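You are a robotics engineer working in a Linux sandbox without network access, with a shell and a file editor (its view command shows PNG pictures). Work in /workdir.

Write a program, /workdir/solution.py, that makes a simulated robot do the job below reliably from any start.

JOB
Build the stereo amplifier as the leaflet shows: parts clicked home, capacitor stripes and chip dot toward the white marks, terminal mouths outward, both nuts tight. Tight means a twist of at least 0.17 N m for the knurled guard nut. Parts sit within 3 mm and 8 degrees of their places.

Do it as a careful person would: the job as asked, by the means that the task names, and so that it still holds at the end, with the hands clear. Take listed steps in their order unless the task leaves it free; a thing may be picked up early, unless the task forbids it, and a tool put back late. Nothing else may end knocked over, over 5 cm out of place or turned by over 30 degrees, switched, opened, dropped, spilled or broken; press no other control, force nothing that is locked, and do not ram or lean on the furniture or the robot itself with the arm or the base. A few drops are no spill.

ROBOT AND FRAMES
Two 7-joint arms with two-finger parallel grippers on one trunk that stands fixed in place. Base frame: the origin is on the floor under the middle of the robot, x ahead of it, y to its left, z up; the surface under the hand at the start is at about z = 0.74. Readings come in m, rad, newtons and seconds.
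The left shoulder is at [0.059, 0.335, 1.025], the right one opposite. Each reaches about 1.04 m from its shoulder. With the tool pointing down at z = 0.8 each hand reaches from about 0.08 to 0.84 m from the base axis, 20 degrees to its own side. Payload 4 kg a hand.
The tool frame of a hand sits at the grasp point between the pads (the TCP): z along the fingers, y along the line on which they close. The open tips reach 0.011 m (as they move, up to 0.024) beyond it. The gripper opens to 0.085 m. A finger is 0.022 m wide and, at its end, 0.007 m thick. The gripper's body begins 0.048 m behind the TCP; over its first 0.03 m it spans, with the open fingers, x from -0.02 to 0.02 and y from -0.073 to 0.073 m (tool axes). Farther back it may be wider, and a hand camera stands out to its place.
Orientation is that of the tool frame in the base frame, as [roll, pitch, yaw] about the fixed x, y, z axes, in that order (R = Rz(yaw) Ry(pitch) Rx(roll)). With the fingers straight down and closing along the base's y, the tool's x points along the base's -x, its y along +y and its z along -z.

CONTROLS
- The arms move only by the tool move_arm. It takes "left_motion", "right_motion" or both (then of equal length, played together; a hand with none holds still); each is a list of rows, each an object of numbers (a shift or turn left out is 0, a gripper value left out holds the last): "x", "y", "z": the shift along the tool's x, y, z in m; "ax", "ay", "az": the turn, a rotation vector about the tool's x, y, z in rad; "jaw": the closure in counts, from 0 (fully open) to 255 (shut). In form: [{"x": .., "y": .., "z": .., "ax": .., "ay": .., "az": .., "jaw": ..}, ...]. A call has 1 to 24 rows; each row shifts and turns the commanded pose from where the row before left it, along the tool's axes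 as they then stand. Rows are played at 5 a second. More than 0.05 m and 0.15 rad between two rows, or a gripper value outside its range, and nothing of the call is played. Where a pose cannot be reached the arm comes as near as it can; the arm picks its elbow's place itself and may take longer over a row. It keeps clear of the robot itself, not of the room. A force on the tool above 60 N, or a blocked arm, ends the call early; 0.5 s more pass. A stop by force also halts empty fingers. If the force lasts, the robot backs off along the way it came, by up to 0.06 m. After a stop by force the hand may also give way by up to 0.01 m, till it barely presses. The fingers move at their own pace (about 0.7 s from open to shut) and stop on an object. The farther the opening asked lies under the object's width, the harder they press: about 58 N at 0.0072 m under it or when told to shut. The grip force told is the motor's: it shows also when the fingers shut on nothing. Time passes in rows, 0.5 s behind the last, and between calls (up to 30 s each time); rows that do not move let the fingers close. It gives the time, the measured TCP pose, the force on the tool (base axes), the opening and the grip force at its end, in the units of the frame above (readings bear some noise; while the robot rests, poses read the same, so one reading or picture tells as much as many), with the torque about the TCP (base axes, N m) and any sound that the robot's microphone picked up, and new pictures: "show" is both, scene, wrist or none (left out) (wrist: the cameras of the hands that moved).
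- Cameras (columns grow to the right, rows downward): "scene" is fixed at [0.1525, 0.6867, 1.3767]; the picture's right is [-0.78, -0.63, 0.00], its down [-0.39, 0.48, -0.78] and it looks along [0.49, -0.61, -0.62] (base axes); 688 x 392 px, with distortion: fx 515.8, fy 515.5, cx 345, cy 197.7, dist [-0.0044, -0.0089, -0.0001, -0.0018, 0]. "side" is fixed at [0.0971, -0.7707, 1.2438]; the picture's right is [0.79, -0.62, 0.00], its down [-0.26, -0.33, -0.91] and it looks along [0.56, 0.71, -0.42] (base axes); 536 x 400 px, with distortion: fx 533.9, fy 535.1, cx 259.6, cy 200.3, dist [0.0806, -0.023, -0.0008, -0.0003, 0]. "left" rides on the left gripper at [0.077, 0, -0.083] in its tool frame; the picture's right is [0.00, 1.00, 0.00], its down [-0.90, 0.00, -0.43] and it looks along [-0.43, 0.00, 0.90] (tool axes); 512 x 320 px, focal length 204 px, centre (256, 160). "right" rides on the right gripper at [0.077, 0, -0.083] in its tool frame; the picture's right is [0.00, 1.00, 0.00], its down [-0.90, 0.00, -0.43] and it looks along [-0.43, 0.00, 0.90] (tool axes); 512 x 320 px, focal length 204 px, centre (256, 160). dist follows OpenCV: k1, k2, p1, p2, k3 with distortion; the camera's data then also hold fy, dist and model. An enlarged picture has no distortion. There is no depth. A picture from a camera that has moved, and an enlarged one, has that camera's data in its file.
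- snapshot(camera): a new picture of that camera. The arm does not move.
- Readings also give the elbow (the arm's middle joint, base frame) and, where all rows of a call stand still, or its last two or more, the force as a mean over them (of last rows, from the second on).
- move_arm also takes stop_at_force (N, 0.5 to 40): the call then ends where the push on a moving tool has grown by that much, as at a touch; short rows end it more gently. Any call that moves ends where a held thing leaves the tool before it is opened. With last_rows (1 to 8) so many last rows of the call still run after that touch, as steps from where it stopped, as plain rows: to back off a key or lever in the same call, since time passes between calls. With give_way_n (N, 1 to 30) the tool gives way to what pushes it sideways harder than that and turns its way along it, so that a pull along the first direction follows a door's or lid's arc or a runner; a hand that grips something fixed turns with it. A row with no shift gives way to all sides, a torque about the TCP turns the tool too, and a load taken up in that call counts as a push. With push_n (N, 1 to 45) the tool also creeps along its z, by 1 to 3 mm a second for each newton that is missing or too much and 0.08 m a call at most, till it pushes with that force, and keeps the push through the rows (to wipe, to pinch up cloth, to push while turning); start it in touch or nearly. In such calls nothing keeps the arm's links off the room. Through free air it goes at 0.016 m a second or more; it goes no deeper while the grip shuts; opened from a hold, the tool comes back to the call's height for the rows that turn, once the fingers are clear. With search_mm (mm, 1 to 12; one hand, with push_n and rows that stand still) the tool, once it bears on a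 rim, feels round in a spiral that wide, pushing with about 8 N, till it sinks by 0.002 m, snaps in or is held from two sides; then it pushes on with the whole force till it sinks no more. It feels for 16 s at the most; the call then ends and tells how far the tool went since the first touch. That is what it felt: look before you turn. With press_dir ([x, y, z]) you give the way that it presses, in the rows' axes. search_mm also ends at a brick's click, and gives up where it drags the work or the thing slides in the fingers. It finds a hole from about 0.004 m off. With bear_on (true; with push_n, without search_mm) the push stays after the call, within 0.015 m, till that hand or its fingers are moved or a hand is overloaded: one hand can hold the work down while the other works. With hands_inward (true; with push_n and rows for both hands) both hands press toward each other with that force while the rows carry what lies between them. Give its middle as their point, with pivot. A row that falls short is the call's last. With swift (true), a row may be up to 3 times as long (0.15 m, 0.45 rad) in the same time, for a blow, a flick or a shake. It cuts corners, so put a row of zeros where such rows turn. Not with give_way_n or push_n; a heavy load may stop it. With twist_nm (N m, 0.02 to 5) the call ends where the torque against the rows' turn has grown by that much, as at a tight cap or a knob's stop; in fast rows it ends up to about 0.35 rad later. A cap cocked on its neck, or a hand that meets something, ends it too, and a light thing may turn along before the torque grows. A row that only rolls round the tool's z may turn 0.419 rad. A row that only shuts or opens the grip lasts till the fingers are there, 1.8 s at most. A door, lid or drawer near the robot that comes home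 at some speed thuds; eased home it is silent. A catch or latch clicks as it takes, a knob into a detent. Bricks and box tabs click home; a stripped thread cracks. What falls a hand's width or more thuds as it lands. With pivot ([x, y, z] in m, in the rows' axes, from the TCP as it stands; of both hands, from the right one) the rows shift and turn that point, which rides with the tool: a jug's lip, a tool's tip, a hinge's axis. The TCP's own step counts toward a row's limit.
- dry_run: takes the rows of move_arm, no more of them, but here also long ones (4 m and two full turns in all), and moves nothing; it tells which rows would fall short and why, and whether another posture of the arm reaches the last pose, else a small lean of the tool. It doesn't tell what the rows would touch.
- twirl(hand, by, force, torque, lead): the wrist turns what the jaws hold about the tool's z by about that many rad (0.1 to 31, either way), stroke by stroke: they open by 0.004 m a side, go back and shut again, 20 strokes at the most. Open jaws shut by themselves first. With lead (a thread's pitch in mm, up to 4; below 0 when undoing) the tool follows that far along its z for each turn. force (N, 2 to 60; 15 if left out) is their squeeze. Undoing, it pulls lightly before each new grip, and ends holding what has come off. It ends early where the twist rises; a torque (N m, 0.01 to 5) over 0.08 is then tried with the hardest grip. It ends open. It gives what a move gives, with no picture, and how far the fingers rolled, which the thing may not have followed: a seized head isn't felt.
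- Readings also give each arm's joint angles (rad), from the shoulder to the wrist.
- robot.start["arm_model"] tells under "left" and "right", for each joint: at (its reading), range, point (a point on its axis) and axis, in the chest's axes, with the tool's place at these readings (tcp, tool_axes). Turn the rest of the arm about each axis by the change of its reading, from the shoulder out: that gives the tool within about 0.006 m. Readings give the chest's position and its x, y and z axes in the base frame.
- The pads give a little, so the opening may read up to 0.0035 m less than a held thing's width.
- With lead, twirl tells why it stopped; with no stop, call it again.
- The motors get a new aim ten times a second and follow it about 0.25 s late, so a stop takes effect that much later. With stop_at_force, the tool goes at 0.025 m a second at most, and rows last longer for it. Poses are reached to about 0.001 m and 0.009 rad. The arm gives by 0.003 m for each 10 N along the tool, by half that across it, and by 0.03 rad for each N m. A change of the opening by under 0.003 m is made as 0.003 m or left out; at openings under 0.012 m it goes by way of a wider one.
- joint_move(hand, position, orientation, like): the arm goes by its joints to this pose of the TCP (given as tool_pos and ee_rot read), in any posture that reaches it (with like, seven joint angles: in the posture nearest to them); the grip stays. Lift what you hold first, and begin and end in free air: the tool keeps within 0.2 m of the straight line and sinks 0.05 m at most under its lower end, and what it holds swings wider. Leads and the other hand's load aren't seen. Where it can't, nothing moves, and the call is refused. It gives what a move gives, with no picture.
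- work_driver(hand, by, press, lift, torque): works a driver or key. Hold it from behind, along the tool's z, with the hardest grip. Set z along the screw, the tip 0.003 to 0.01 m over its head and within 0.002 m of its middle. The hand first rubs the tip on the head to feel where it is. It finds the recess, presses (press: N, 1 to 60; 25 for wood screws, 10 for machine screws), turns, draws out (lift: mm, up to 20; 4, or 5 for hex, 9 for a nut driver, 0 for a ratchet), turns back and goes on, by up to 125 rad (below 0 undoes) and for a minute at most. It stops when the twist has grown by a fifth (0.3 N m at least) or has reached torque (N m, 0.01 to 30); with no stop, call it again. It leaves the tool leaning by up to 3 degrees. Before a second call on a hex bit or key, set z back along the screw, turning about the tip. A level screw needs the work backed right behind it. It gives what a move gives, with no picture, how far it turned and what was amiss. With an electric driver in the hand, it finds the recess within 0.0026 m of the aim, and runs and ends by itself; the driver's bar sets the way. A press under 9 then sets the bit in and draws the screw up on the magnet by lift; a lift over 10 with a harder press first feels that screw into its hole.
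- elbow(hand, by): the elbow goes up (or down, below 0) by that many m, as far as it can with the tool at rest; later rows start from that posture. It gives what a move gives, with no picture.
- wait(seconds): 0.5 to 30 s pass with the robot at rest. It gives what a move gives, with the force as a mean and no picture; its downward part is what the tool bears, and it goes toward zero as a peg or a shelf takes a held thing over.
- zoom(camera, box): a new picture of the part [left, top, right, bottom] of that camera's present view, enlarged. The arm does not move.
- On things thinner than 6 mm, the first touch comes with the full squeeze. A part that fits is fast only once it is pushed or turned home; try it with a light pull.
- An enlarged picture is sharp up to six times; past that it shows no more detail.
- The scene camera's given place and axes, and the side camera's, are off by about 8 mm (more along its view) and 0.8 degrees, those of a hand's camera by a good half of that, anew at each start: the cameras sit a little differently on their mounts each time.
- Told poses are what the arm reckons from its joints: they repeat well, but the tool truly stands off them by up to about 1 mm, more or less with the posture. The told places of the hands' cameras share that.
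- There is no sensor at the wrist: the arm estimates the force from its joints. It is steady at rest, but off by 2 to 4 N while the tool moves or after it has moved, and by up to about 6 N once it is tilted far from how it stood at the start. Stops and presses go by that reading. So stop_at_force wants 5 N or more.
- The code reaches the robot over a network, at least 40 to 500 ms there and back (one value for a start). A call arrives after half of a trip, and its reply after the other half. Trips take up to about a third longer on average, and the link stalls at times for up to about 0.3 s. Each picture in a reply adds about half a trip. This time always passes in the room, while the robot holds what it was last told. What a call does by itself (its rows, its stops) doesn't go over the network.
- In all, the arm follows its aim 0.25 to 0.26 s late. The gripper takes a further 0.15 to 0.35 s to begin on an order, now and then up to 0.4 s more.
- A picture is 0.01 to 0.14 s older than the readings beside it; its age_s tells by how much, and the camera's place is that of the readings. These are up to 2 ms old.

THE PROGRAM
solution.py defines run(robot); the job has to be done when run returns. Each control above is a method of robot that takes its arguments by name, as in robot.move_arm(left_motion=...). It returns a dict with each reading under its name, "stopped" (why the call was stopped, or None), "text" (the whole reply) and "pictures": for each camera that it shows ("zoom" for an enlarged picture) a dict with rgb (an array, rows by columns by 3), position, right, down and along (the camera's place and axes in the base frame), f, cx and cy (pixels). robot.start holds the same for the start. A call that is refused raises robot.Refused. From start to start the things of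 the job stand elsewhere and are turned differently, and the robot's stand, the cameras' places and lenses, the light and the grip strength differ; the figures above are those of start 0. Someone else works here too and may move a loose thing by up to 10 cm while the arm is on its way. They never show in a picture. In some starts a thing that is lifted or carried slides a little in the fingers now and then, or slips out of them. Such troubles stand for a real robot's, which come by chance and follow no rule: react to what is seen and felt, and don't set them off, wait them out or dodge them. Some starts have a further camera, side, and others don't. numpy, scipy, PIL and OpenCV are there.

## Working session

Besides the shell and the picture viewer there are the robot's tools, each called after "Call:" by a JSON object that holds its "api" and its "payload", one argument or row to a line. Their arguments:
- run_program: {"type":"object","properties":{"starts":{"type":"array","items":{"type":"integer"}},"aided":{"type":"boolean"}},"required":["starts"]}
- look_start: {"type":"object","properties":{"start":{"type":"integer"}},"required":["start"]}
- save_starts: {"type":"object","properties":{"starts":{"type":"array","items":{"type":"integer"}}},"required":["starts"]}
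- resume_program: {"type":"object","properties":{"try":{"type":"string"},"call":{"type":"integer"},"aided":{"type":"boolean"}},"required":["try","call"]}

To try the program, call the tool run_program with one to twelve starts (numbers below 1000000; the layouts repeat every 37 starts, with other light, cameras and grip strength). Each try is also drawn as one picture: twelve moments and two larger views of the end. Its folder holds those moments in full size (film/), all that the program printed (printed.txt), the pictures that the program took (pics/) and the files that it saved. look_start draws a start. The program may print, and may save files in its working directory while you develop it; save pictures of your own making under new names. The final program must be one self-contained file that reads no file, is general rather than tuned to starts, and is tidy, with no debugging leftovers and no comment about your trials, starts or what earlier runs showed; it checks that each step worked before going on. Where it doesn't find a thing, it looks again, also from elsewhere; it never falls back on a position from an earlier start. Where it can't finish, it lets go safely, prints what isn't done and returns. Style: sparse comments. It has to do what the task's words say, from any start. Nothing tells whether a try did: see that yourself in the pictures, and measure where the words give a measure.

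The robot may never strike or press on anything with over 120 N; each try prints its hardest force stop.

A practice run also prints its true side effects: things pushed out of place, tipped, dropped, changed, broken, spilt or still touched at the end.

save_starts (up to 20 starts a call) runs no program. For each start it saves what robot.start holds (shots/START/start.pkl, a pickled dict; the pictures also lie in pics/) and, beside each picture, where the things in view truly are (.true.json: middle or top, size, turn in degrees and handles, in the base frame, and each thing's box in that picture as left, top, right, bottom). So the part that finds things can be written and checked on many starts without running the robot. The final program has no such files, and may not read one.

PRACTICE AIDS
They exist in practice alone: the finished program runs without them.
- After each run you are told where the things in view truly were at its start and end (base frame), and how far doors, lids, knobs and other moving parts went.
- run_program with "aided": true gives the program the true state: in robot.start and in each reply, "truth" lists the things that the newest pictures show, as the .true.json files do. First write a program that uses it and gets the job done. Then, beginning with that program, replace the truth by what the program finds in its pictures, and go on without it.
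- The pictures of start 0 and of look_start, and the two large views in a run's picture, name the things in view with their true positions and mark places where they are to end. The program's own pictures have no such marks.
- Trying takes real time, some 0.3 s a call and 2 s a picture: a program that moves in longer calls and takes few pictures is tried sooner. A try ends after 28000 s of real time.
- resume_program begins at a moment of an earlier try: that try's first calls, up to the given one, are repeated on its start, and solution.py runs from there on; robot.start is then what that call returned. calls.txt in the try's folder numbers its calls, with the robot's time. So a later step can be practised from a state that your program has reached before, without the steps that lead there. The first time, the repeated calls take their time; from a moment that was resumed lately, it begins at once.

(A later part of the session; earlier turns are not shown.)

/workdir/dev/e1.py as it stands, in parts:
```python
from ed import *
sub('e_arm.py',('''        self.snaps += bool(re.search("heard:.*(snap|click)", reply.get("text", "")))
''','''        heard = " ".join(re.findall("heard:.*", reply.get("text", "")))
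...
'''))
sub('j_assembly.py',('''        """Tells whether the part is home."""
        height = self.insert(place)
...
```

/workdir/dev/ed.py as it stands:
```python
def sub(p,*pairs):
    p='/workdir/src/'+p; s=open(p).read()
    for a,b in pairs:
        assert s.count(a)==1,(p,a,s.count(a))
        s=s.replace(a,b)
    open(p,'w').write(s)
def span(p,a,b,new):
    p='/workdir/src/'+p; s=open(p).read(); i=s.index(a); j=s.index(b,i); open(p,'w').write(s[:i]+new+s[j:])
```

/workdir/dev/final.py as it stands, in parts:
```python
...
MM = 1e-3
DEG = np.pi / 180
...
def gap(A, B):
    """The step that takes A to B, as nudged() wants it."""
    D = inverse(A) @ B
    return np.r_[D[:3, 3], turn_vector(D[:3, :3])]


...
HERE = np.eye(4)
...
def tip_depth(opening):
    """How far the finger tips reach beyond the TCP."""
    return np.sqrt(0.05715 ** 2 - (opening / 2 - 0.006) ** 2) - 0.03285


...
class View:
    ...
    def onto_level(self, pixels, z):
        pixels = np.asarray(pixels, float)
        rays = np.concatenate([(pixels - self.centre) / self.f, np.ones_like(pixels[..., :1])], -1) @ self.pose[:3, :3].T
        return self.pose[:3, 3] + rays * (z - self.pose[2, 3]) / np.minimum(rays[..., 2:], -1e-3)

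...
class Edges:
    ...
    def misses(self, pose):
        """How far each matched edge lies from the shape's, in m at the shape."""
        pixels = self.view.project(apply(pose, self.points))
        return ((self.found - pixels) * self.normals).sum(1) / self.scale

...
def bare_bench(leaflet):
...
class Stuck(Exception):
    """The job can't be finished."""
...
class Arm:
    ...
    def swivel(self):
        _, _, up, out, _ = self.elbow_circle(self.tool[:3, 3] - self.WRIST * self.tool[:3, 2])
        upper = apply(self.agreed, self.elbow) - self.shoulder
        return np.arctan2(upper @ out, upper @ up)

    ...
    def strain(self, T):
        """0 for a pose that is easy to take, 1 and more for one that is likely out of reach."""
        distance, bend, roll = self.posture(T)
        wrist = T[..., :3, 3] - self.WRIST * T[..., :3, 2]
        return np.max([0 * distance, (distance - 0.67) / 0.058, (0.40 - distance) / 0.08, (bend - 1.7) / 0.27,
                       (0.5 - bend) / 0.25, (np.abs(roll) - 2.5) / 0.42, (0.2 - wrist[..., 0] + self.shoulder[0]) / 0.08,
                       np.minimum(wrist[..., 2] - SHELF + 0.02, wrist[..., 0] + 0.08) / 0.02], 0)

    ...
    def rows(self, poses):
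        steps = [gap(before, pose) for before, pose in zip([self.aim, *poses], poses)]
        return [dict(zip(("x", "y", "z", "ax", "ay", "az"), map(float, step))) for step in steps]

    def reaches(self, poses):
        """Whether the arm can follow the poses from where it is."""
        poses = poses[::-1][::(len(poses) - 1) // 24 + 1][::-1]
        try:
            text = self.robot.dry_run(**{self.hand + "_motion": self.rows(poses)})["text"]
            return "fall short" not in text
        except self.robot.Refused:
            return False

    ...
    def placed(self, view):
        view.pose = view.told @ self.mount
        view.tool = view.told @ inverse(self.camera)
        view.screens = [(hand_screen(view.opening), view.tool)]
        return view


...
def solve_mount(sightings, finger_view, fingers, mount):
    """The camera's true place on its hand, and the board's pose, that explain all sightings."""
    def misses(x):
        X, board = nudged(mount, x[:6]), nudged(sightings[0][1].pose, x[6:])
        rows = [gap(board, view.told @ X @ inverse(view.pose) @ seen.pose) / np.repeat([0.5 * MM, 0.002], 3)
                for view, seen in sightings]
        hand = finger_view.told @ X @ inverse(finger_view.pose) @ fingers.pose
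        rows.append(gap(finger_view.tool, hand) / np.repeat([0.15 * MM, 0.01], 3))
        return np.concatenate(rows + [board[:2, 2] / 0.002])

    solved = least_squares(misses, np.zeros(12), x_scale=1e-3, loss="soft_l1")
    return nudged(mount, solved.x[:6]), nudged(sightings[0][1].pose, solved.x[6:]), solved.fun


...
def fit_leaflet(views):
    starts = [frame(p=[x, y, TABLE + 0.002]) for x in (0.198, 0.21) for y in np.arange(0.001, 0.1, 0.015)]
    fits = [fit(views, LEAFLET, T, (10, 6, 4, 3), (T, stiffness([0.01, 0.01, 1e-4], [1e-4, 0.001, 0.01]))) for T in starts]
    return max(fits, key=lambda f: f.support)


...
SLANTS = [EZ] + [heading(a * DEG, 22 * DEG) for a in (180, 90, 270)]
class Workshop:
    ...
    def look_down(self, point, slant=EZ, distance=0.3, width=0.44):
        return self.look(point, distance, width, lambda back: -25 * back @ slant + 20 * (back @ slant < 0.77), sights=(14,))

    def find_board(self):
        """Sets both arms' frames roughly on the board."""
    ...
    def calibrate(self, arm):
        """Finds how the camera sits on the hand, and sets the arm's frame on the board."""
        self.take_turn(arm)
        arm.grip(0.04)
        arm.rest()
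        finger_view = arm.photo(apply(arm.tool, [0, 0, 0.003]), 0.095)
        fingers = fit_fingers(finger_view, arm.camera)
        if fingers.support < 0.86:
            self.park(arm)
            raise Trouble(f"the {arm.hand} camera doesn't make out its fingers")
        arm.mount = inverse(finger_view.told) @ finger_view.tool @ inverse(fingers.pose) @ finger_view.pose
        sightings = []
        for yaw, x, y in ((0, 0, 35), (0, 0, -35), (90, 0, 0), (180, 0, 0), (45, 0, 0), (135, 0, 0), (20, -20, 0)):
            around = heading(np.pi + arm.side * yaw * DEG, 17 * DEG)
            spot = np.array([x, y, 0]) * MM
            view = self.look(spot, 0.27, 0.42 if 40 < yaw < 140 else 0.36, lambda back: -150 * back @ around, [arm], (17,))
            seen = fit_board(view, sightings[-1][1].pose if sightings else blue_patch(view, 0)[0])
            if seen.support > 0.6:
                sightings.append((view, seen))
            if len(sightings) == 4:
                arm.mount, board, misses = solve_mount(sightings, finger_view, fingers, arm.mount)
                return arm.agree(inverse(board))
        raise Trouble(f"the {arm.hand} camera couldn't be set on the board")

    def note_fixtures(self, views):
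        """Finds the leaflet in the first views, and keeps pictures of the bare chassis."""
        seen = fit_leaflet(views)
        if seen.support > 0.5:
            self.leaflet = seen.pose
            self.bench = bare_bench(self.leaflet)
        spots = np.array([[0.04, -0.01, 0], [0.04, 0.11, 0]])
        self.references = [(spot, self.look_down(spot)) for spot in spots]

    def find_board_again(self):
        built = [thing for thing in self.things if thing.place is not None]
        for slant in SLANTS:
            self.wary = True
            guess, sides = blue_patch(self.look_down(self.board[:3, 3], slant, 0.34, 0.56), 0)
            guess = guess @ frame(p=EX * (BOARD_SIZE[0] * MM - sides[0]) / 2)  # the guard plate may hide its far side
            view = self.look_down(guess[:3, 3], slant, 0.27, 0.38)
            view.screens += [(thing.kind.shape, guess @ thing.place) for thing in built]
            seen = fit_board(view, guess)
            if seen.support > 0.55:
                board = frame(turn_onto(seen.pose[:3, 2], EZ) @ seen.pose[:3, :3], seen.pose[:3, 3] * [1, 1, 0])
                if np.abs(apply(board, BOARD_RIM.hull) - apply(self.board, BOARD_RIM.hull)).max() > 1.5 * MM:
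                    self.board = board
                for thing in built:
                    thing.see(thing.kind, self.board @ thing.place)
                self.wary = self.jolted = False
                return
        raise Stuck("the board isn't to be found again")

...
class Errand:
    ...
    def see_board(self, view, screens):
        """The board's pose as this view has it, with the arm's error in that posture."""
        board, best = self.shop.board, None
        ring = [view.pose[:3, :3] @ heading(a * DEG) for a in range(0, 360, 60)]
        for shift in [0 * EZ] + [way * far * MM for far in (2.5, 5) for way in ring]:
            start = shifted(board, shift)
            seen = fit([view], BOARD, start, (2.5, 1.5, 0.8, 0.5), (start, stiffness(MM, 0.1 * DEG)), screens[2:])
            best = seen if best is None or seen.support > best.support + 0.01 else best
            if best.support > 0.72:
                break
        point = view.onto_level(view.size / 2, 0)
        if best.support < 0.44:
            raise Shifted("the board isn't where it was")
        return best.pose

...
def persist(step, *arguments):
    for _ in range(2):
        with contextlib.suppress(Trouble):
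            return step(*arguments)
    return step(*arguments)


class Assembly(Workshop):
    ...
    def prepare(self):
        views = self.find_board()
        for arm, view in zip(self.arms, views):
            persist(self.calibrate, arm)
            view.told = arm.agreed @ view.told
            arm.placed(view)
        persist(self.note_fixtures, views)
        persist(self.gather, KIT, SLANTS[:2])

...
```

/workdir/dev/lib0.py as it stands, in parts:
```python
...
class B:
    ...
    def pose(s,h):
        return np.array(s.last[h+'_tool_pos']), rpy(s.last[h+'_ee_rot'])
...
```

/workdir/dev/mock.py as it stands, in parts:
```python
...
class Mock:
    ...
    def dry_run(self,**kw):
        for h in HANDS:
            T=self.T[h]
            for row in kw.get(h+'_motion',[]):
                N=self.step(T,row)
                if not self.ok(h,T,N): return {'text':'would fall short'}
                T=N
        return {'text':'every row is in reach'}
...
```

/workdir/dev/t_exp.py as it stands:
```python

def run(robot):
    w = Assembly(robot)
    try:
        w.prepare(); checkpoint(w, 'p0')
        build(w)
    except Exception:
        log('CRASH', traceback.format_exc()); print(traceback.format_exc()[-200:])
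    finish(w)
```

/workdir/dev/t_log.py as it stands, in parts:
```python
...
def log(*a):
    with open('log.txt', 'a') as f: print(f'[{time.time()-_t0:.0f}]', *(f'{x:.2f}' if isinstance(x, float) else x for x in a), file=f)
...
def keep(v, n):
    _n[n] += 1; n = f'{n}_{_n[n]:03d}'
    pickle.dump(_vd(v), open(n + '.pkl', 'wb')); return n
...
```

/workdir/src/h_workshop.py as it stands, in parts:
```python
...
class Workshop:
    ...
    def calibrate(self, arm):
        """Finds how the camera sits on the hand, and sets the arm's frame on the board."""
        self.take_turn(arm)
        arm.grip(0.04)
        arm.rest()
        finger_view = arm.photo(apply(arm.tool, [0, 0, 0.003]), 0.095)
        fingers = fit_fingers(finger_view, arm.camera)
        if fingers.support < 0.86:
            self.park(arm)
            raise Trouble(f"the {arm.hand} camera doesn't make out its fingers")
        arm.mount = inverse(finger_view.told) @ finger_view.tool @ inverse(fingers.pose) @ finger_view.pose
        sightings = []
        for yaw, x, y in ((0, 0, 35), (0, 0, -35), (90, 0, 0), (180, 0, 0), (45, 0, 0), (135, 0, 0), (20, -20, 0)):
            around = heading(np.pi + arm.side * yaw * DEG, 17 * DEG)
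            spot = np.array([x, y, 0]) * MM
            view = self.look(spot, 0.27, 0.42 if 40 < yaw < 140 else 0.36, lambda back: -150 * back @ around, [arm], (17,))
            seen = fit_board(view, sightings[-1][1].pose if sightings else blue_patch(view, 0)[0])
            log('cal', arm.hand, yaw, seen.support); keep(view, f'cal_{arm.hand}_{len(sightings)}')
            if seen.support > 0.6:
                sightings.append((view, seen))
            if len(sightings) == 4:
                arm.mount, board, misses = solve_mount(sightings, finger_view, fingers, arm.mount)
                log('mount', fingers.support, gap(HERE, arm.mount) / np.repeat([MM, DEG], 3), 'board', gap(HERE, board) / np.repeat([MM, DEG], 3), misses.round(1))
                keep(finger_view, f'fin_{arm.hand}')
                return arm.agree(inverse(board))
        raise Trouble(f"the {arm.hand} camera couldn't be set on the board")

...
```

```bash
cd /workdir/dev; cat > q.py <<'EOF'
from ed import *
sub('h_workshop.py',('arm.mount, board, misses = solve_mount','arm.mount, board = solve_mount'),(', misses.round(1))',')'))
sub('f_survey.py',(', solved.x[6:]), solved.fun',', solved.x[6:])'))
sub('j_assembly.py',("point = view.onto_level(view.size / 2, 0)\n","point = view.onto_level(view.size / 2, 0)  #D\n"))
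sub('e_arm.py',('''            text = self.robot.dry_run(**{self.hand + "_motion": self.rows(poses)})["text"]
            if "fall short" in text: log('SHORT', self.hand, len(poses), self.strain(np.array(poses)).max(), self.swivel(), self.joints, re.sub(r'row (\\d+, )+', 'row ', text)[:200])
            return "fall short" not in text
''','''            return "fall short" not in self.robot.dry_run(**{self.hand + "_motion": self.rows(poses)})["text"]
'''))
EOF
python3 q.py; python3 build.py; grep -h "\] leaflet" ../runs/02[012378]_start*/log.txt | awk '{print $3}' | sort -n | sed -n '1,6p;$p' | tr '\n' ' '; grep -h "\] leaflet" ../runs/028_start*/log.txt; sed -n 1821p final.py; cat ../src/d_bench.py; sed -n 1,62p ../src/f_survey.py
```

```text
final: lines 2389 long [1820]
0.79 0.80 0.82 0.82 0.84 0.84 0.99 [68] leaflet 0.95 [206.5  84.1 -25.5   0.   -0.   -0.5]
[70] leaflet 0.84 [205.8  46.8 -25.7   0.   -0.   -0.5]
[74] leaflet 0.95 [204.6  46.2 -24.3   0.   -0.2   0.1]
[66] leaflet 0.96 [206.5  82.4 -24.1   0.   -0.2   0.4]
[60] leaflet 0.96 [205.2  46.4 -24.2   0.   -0.4   0.2]
[66] leaflet 0.91 [203.8  45.6 -23.8   0.   -0.3   0.1]
[73] leaflet 0.98 [206.8  46.8 -25.8   0.    0.    0.3]
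[65] leaflet 0.93 [207.1  46.3 -26.1   0.    0.    0. ]
[63] leaflet 0.91 [208.   46.7 -25.9  -0.    0.   -0.1]
[64] leaflet 0.94 [205.4  76.6 -24.6   0.   -0.2  -1.2]
[70] leaflet 0.84 [205.4  45.4 -25.9  -0.   -0.    1. ]
[56] leaflet 0.79 [200.1  33.8 -26.7  -0.    0.2   0.3]
    return Grasps(*(np.array(column) for column in zip(*rows)))


# ---------------------------------------------------------------- what stands on the bench

class Relief:
    """The heights of things on a grid of 1 mm, to keep the hands clear of them."""
    CORNER, SIZE = np.array([-0.48, -0.85]), np.array([900, 1750])

    def __init__(self, heights=None):
        self.heights = np.full(self.SIZE, TABLE, np.float32) if heights is None else heights.copy()
        self.grown = {}

    def cells(self, points):
        return np.clip(np.rint((points[..., :2] - self.CORNER) / MM), 0, self.SIZE - 1).astype(np.int32)

    def cover(self, points):
        outline = cv2.convexHull(self.cells(points)[:, ::-1].copy())
        x, y, width, depth = cv2.boundingRect(outline)
        mask = cv2.fillConvexPoly(np.zeros((depth, width), np.uint8), outline - [x, y], 1) > 0
        patch = self.heights[y:y + depth, x:x + width]
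        patch[mask] = np.maximum(patch[mask], points[:, 2].max())
        self.grown = {}

    def add(self, shape, pose=HERE):
        for corners in shape.corners:
            self.cover(apply(pose, corners))
        return self

    def height(self, points, margin=0):
        """The highest thing within margin (mm) of each point."""
        if margin not in self.grown:
            self.grown[margin] = cv2.dilate(self.heights, disc(margin) if margin < 5 else np.ones((2 * margin + 1,) * 2))
        cells = self.cells(points)
        return self.grown[margin][cells[..., 0], cells[..., 1]]

    def room(self, points, margin):
        return (points[..., 2] - self.height(points, margin)).min(-1, initial=1)

    def admits(self, R, spots, opening):
        """At which of the spots the hand may stand, so turned, with its fingers close to things."""
        fingers, body = (points @ R.T for points in hand_points(round(opening / MM)))
        free = np.ones(len(spots), bool)
        for points, margin, room in ((fingers[np.argsort(fingers[:, 2])[:8]], 1, 1.1), (fingers, 1, 1.1), (body, 9, 4)):
            if free.any():
                points = points[points[:, 2] + spots[free, 2].min() < self.highest(spots[0], points) + room * MM]
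                free[free] = self.room(spots[free, None] + points, margin) > room * MM
        return free

    def highest(self, spot, points):
        (x0, y0), (x1, y1) = self.cells(spot + np.array([points.min(0) - 0.06, points.max(0) + 0.06]))
        return self.heights[x0:x1 + 1:2, y0:y1 + 1:2].max()

    def passes(self, poses, opening, load=NOTHING):
        """Whether the hand and its load keep well away from things."""
        fingers, body = hand_points(round(opening / MM))
        return self.room(apply(poses, np.vstack([fingers[::3], body, load])), 14) > 12 * MM

    def lets_see(self, point, eyes):
        rays = point + (eyes[:, None] - point) * np.linspace(0.05, 1, 40)[:, None]
        return self.room(rays, 3) > -1 * MM


def bare_bench(leaflet):
    relief = Relief().add(MAT_SHAPE).add(HOLDERS)
    for x in np.arange(0, 180, 0.7):
        z = min(x / 150, 1) * 258 + 5
        relief.cover(apply(leaflet, np.array([[x - 2, -215, z], [x - 2, 215, z]]) * MM))
    relief.cover(np.array([[x, y, 1.0] for x in (WALL, 1) for y in (-1, 1)]))
    return relief


def grounded(kind, pose):
    """A measured pose, made level where it nearly is, and by how much it then floats over the table or the mat."""
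    up = max(FACES, key=lambda face: face @ pose[2, :3])
    if not kind.folds and abs(pose[2, 2]) < 0.5:
        up = unit(pose[2, :3] * [1, 1, 0])
    if angle(up, pose[2, :3]) < 3.5 * DEG:
        R = turn_onto(pose[:3, :3] @ up, EZ) @ pose[:3, :3]
        pose = frame(R, apply(pose, kind.shape.middle) - R @ kind.shape.middle)
    lowest = apply(pose, kind.shape.hull)[:, 2].min()
    float_by = min((lowest - level - 0.15 * MM for level in (TABLE, MAT)), key=abs)
    return pose, float_by * (abs(float_by) < 3.5 * MM)


class Thing:
    """Something on the bench. kind and pose are None till it is recognised; place is set once it is built in."""

    def __init__(self, spot, outline=None, doubt=0.0):
        self.spot, self.outline, self.doubt = spot, outline, doubt
        self.kind = self.pose = self.place = None
        self.error, self.marks_seen = 0.0, True

    def see(self, kind, pose):
        self.kind, (self.pose, self.error) = kind, grounded(kind, pose)
        self.spot = apply(self.pose, kind.shape.middle)
        return self

    @property
    def true_pose(self):
        """The pose without the error that the arm makes in the height of the bench."""
        return shifted(self.pose, -EZ * self.error)

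    def add_to(self, relief):
        if self.kind:
            relief.add(self.kind.shape, self.true_pose)
        else:
            relief.cover(np.c_[self.outline, np.full(len(self.outline), self.spot[2] + 0.04)])


# ---------------------------------------------------------------- finding the board and the loose things

def outlines_of(mask):
    return cv2.findContours(mask, cv2.RETR_EXTERNAL, cv2.CHAIN_APPROX_NONE)[0]


def oblong_patch(view, mask, level, size):
    """The pose and the sides' lengths of the patch in the mask that is nearest to an oblong of that size."""
    mask = cv2.morphologyEx(mask.astype(np.uint8), cv2.MORPH_OPEN, disc(1))
    found = [(HERE, np.zeros(2))]
    for outline in sorted(outlines_of(mask), key=cv2.contourArea)[-4:]:
        patch = cv2.drawContours(0 * mask, [outline], 0, 1, -1)
        pixels = np.argwhere(cv2.morphologyEx(patch, cv2.MORPH_OPEN, disc(np.sqrt(patch.sum()) / 25)))[:, ::-1]
        if len(pixels) > 10:
            (x, y), sides, degrees = cv2.minAreaRect(view.onto_level(pixels, level)[:, :2].astype(np.float32))
            degrees += 90 * (sides[0] > sides[1])
            found.append((frame(spin(((degrees + 90) % 180 - 90) * DEG), [x, y, level]), np.sort(sides)))
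    return min(found, key=lambda f: np.abs(np.log((f[1] / MM + 1) / size)).sum())


def blue_patch(view, level):
    r, g, b = np.moveaxis(cv2.GaussianBlur(view.rgb, (0, 0), 1) + 4.0, 2, 0)
    return oblong_patch(view, (b > 1.35 * r) & (b > 1.17 * g), level, BOARD_SIZE)


def orange_patch(view, level):
    stain = np.linalg.norm(tints(cv2.GaussianBlur(view.rgb, (0, 0), 1)) - PLATE.tint, axis=-1)
    return oblong_patch(view, stain < 0.4, level, (PLATE.shape.high - PLATE.shape.low)[:2] / MM)


def tints(colours):
    colours = np.log(colours + 6.0)
    return colours[..., ::2] - colours[..., 1:2]


def fit_board(view, guess):
    fits = []
    for shift in ((0, 0, 0), (3, 0, 0), (-3, 0, 0), (0, 3, 0), (0, -3, 0), (0, 0, 5), (0, 0, -5)):
        start = shifted(guess, np.array(shift) * MM)
        rough = fit([view], BOARD_RIM, start, (6, 4, 2.5), (start, stiffness(5 * MM, 0.01)))
        fits.append(fit([view], BOARD, rough.pose, (2.5, 1.5, 1, 0.6)))
        if fits[-1].support > 0.7:
            break
    return max(fits, key=lambda f: f.support)


def fit_fingers(view, camera):
    """Where the camera sees its own hand."""
    pads, view.screens = pad_shape(view.opening), []
    starts = [view.tool @ frame(p=camera[:3, :3] @ shift * MM)
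              for shift in itertools.product(range(-12, 13, 3), range(-12, 13, 3), range(-16, 17, 8))]
    for _ in range(2):
        best = max((fit([view], pads, T, (3, 2, 1), (T, stiffness(1, 0.002))) for T in starts), key=lambda f: f.support)
        starts = [best.pose @ frame(p=EZ * along * MM) for along in range(-16, 17, 2)]
    return fit([view], pads, best.pose, (1, 0.6, 0.5), (best.pose, stiffness(1, 0.004)))


def solve_mount(sightings, finger_view, fingers, mount):
    """The camera's true place on its hand, and the board's pose, that explain all sightings."""
    def misses(x):
```

```bash
cd /workdir/dev; cat > q.py <<'EOF'
from ed import *
span('h_workshop.py','    def note_fixtures(self, views):','    def find_board_again','''    def find_leaflet(self, views):
        """Finds the leaflet, to keep clear of it: in the first views, or else in new ones."""
        for slant in SLANTS:
            seen = fit_leaflet(views)
            log('leaflet', seen.support, gap(HERE, seen.pose) / np.repeat([MM, DEG], 3))
            if seen.support > 0.5:
                self.leaflet, self.bench = seen.pose, bare_bench(seen.pose)
                return
            views = [self.look_down(np.array([0.06, y, 0]), slant, 0.34, 1.0) for y in (-0.1, 0.2)]
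        raise Stuck("the leaflet isn't to be seen")

    def note_bare_chassis(self):
        spots = np.array([[0.04, -0.01, 0], [0.04, 0.11, 0]])
        self.references = [(spot, self.look_down(spot)) for spot in spots]
        for _, view in self.references: keep(view, 'ref')

''')
sub('j_assembly.py',('''        persist(self.note_fixtures, views)
''','''        persist(self.find_leaflet, views)
        persist(self.note_bare_chassis)
'''))
EOF
python3 q.py; sed -n 1820p final.py; cat > t_x.py <<'EOF'


def run(robot):
    w = Assembly(robot)
    views = w.find_board()
    for arm, view in zip(w.arms, views):
        persist(w.calibrate, arm); view.told = arm.agreed @ view.told; arm.placed(view)
    s = fit_leaflet(views); print('first', round(s.support, 2), s.pose[:3, 3] * 1e3)
    for slant in SLANTS[:3]:
        s = fit_leaflet([w.look_down(np.array([0.06, y, 0]), slant, 0.34, 1.0) for y in (-0.1, 0.2)]); print(round(s.support, 2), s.pose[:3, 3] * 1e3)
EOF
python3 build.py t_log.py t_x.py
```

```text
            rows.append((np.c_[sense * across, sense * closing, ahead], width, tips * MM - ahead * tip_depth(width), costs + side.cost))
final: lines 2395 long [1825]
```

Call:
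{"api": "run_program", "payload": {
  "starts": [80,87]
}}

```text
start 80: the program ran to its end; ended at 92 s after 70 calls; force stops 0; side effects: none; picture: runs/030_start80/film.png
truly, at the start (base frame, m): amplifier chassis middle [0.621, 0.1, 0.787], turned -90.0 degrees; spacer sleeve middle [0.606, -0.124, 0.769], turned -54.0 degrees; spacer sleeve middle [0.507, -0.015, 0.761], turned -33.0 degrees; heat sink middle [0.473, 0.519, 0.751], turned 173.0 degrees; guard plate middle [0.756, 0.1, 0.762], turned -90.0 degrees; amplifier chip middle [0.617, 0.35, 0.754], turned -130.0 degrees; relay middle [0.922, 0.378, 0.748], turned 155.0 degrees; blade fuse middle [0.528, 0.318, 0.751], turned -6.0 degrees; smoothing capacitor middle [0.507, 0.253, 0.751], turned 0.0 degrees; output choke middle [0.683, 0.343, 0.755], turned 164.0 degrees; terminal block middle [0.664, -0.088, 0.755], turned -169.0 degrees; small tone knob middle [0.487, 0.045, 0.748], turned -42.0 degrees; knurled guard nut middle [0.652, -0.278, 0.75], turned -66.0 degrees; smoothing capacitor middle [0.674, 0.393, 0.759], turned -112.0 degrees; output choke middle [0.608, 0.518, 0.747], turned 11.0 degrees; terminal block middle [0.702, -0.326, 0.747], turned -54.0 degrees
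truly, at the end (base frame, m): amplifier chassis middle [0.621, 0.1, 0.787], turned -90.0 degrees; spacer sleeve middle [0.606, -0.124, 0.769], turned -54.0 degrees; spacer sleeve middle [0.507, -0.015, 0.761], turned -33.0 degrees; heat sink middle [0.473, 0.519, 0.751], turned 173.0 degrees; guard plate middle [0.756, 0.1, 0.762], turned -90.0 degrees; amplifier chip middle [0.617, 0.35, 0.754], turned -130.0 degrees; relay middle [0.922, 0.378, 0.748], turned 155.0 degrees; blade fuse middle [0.528, 0.318, 0.751], turned -6.0 degrees; smoothing capacitor middle [0.507, 0.253, 0.751], turned 0.0 degrees; output choke middle [0.683, 0.343, 0.755], turned 164.0 degrees; terminal block middle [0.664, -0.088, 0.755], turned -169.0 degrees; small tone knob middle [0.487, 0.045, 0.748], turned -42.0 degrees; knurled guard nut middle [0.652, -0.278, 0.75], turned -66.0 degrees; smoothing capacitor middle [0.674, 0.393, 0.759], turned -112.0 degrees; output choke middle [0.608, 0.518, 0.747], turned 11.0 degrees; terminal block middle [0.702, -0.326, 0.747], turned -54.0 degrees
first 0.95 [207.4  82.6 -24.1]
0.88 [206.6  90.6 -25.7]
0.91 [204.9  82.4 -23.5]
0.96 [205.8  83.2 -24.5]

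start 87: the program ran to its end; ended at 88 s after 68 calls; force stops 0; side effects: none; picture: runs/030_start87/film.png
truly, at the start (base frame, m): amplifier chassis middle [0.571, 0.0, 0.787], turned -90.0 degrees; spacer sleeve middle [0.527, -0.363, 0.769], turned -131.0 degrees; spacer sleeve middle [0.739, -0.323, 0.769], turned -153.0 degrees; heat sink middle [0.76, 0.344, 0.755], turned 87.0 degrees; guard plate middle [0.706, 0.0, 0.762], turned -90.0 degrees; amplifier chip middle [0.611, 0.212, 0.754], turned -99.0 degrees; relay middle [0.441, 0.442, 0.748], turned 149.0 degrees; blade fuse middle [0.386, 0.413, 0.743], turned 164.0 degrees; smoothing capacitor middle [0.529, 0.264, 0.759], turned 90.0 degrees; output choke middle [0.593, 0.431, 0.747], turned -48.0 degrees; terminal block middle [0.49, -0.294, 0.755], turned -176.0 degrees; small tone knob middle [0.564, -0.416, 0.748], turned -124.0 degrees; knurled guard nut middle [0.79, -0.291, 0.746], turned -148.0 degrees; smoothing capacitor middle [0.57, 0.337, 0.759], turned 36.0 degrees; output choke middle [0.731, 0.236, 0.755], turned 72.0 degrees; terminal block middle [0.732, -0.142, 0.755], turned 109.0 degrees
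truly, at the end (base frame, m): amplifier chassis middle [0.571, 0.0, 0.787], turned -90.0 degrees; spacer sleeve middle [0.527, -0.363, 0.769], turned -131.0 degrees; spacer sleeve middle [0.739, -0.323, 0.769], turned -153.0 degrees; heat sink middle [0.76, 0.344, 0.755], turned 87.0 degrees; guard plate middle [0.706, 0.0, 0.762], turned -90.0 degrees; amplifier chip middle [0.611, 0.212, 0.754], turned -99.0 degrees; relay middle [0.441, 0.442, 0.748], turned 149.0 degrees; blade fuse middle [0.386, 0.413, 0.743], turned 164.0 degrees; smoothing capacitor middle [0.529, 0.264, 0.759], turned 90.0 degrees; output choke middle [0.593, 0.431, 0.747], turned -48.0 degrees; terminal block middle [0.49, -0.294, 0.755], turned -176.0 degrees; small tone knob middle [0.564, -0.416, 0.748], turned -124.0 degrees; knurled guard nut middle [0.79, -0.291, 0.746], turned -148.0 degrees; smoothing capacitor middle [0.57, 0.337, 0.759], turned 36.0 degrees; output choke middle [0.731, 0.236, 0.755], turned 72.0 degrees; terminal block middle [0.732, -0.142, 0.755], turned 109.0 degrees
first 0.95 [205.5  76.4 -24.8]
0.71 [210.1  79.3 -26. ]
0.97 [204.7  76.9 -24.4]
0.96 [204.6  75.2 -24.8]
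```

```bash
cd /workdir/dev; cat > q.py <<'EOF'
from ed import *
sub('i_grasps.py',('''            rows.append((np.c_[sense * across, sense * closing, ahead], width, tips * MM - ahead * tip_depth(width), costs + side.cost))
''','''            R = np.c_[sense * across, sense * closing, ahead]
            rows.append((R, width, tips * MM - ahead * tip_depth(width), costs + side.cost))
'''))
EOF
python3 q.py; python3 build.py t_log.py t_exp.py; python3 lint.py | head -3
```

```text
final: lines 2396 long []
unused globals ['_calls', 'restore', 'run']
unused methods []
unused attrs []
```

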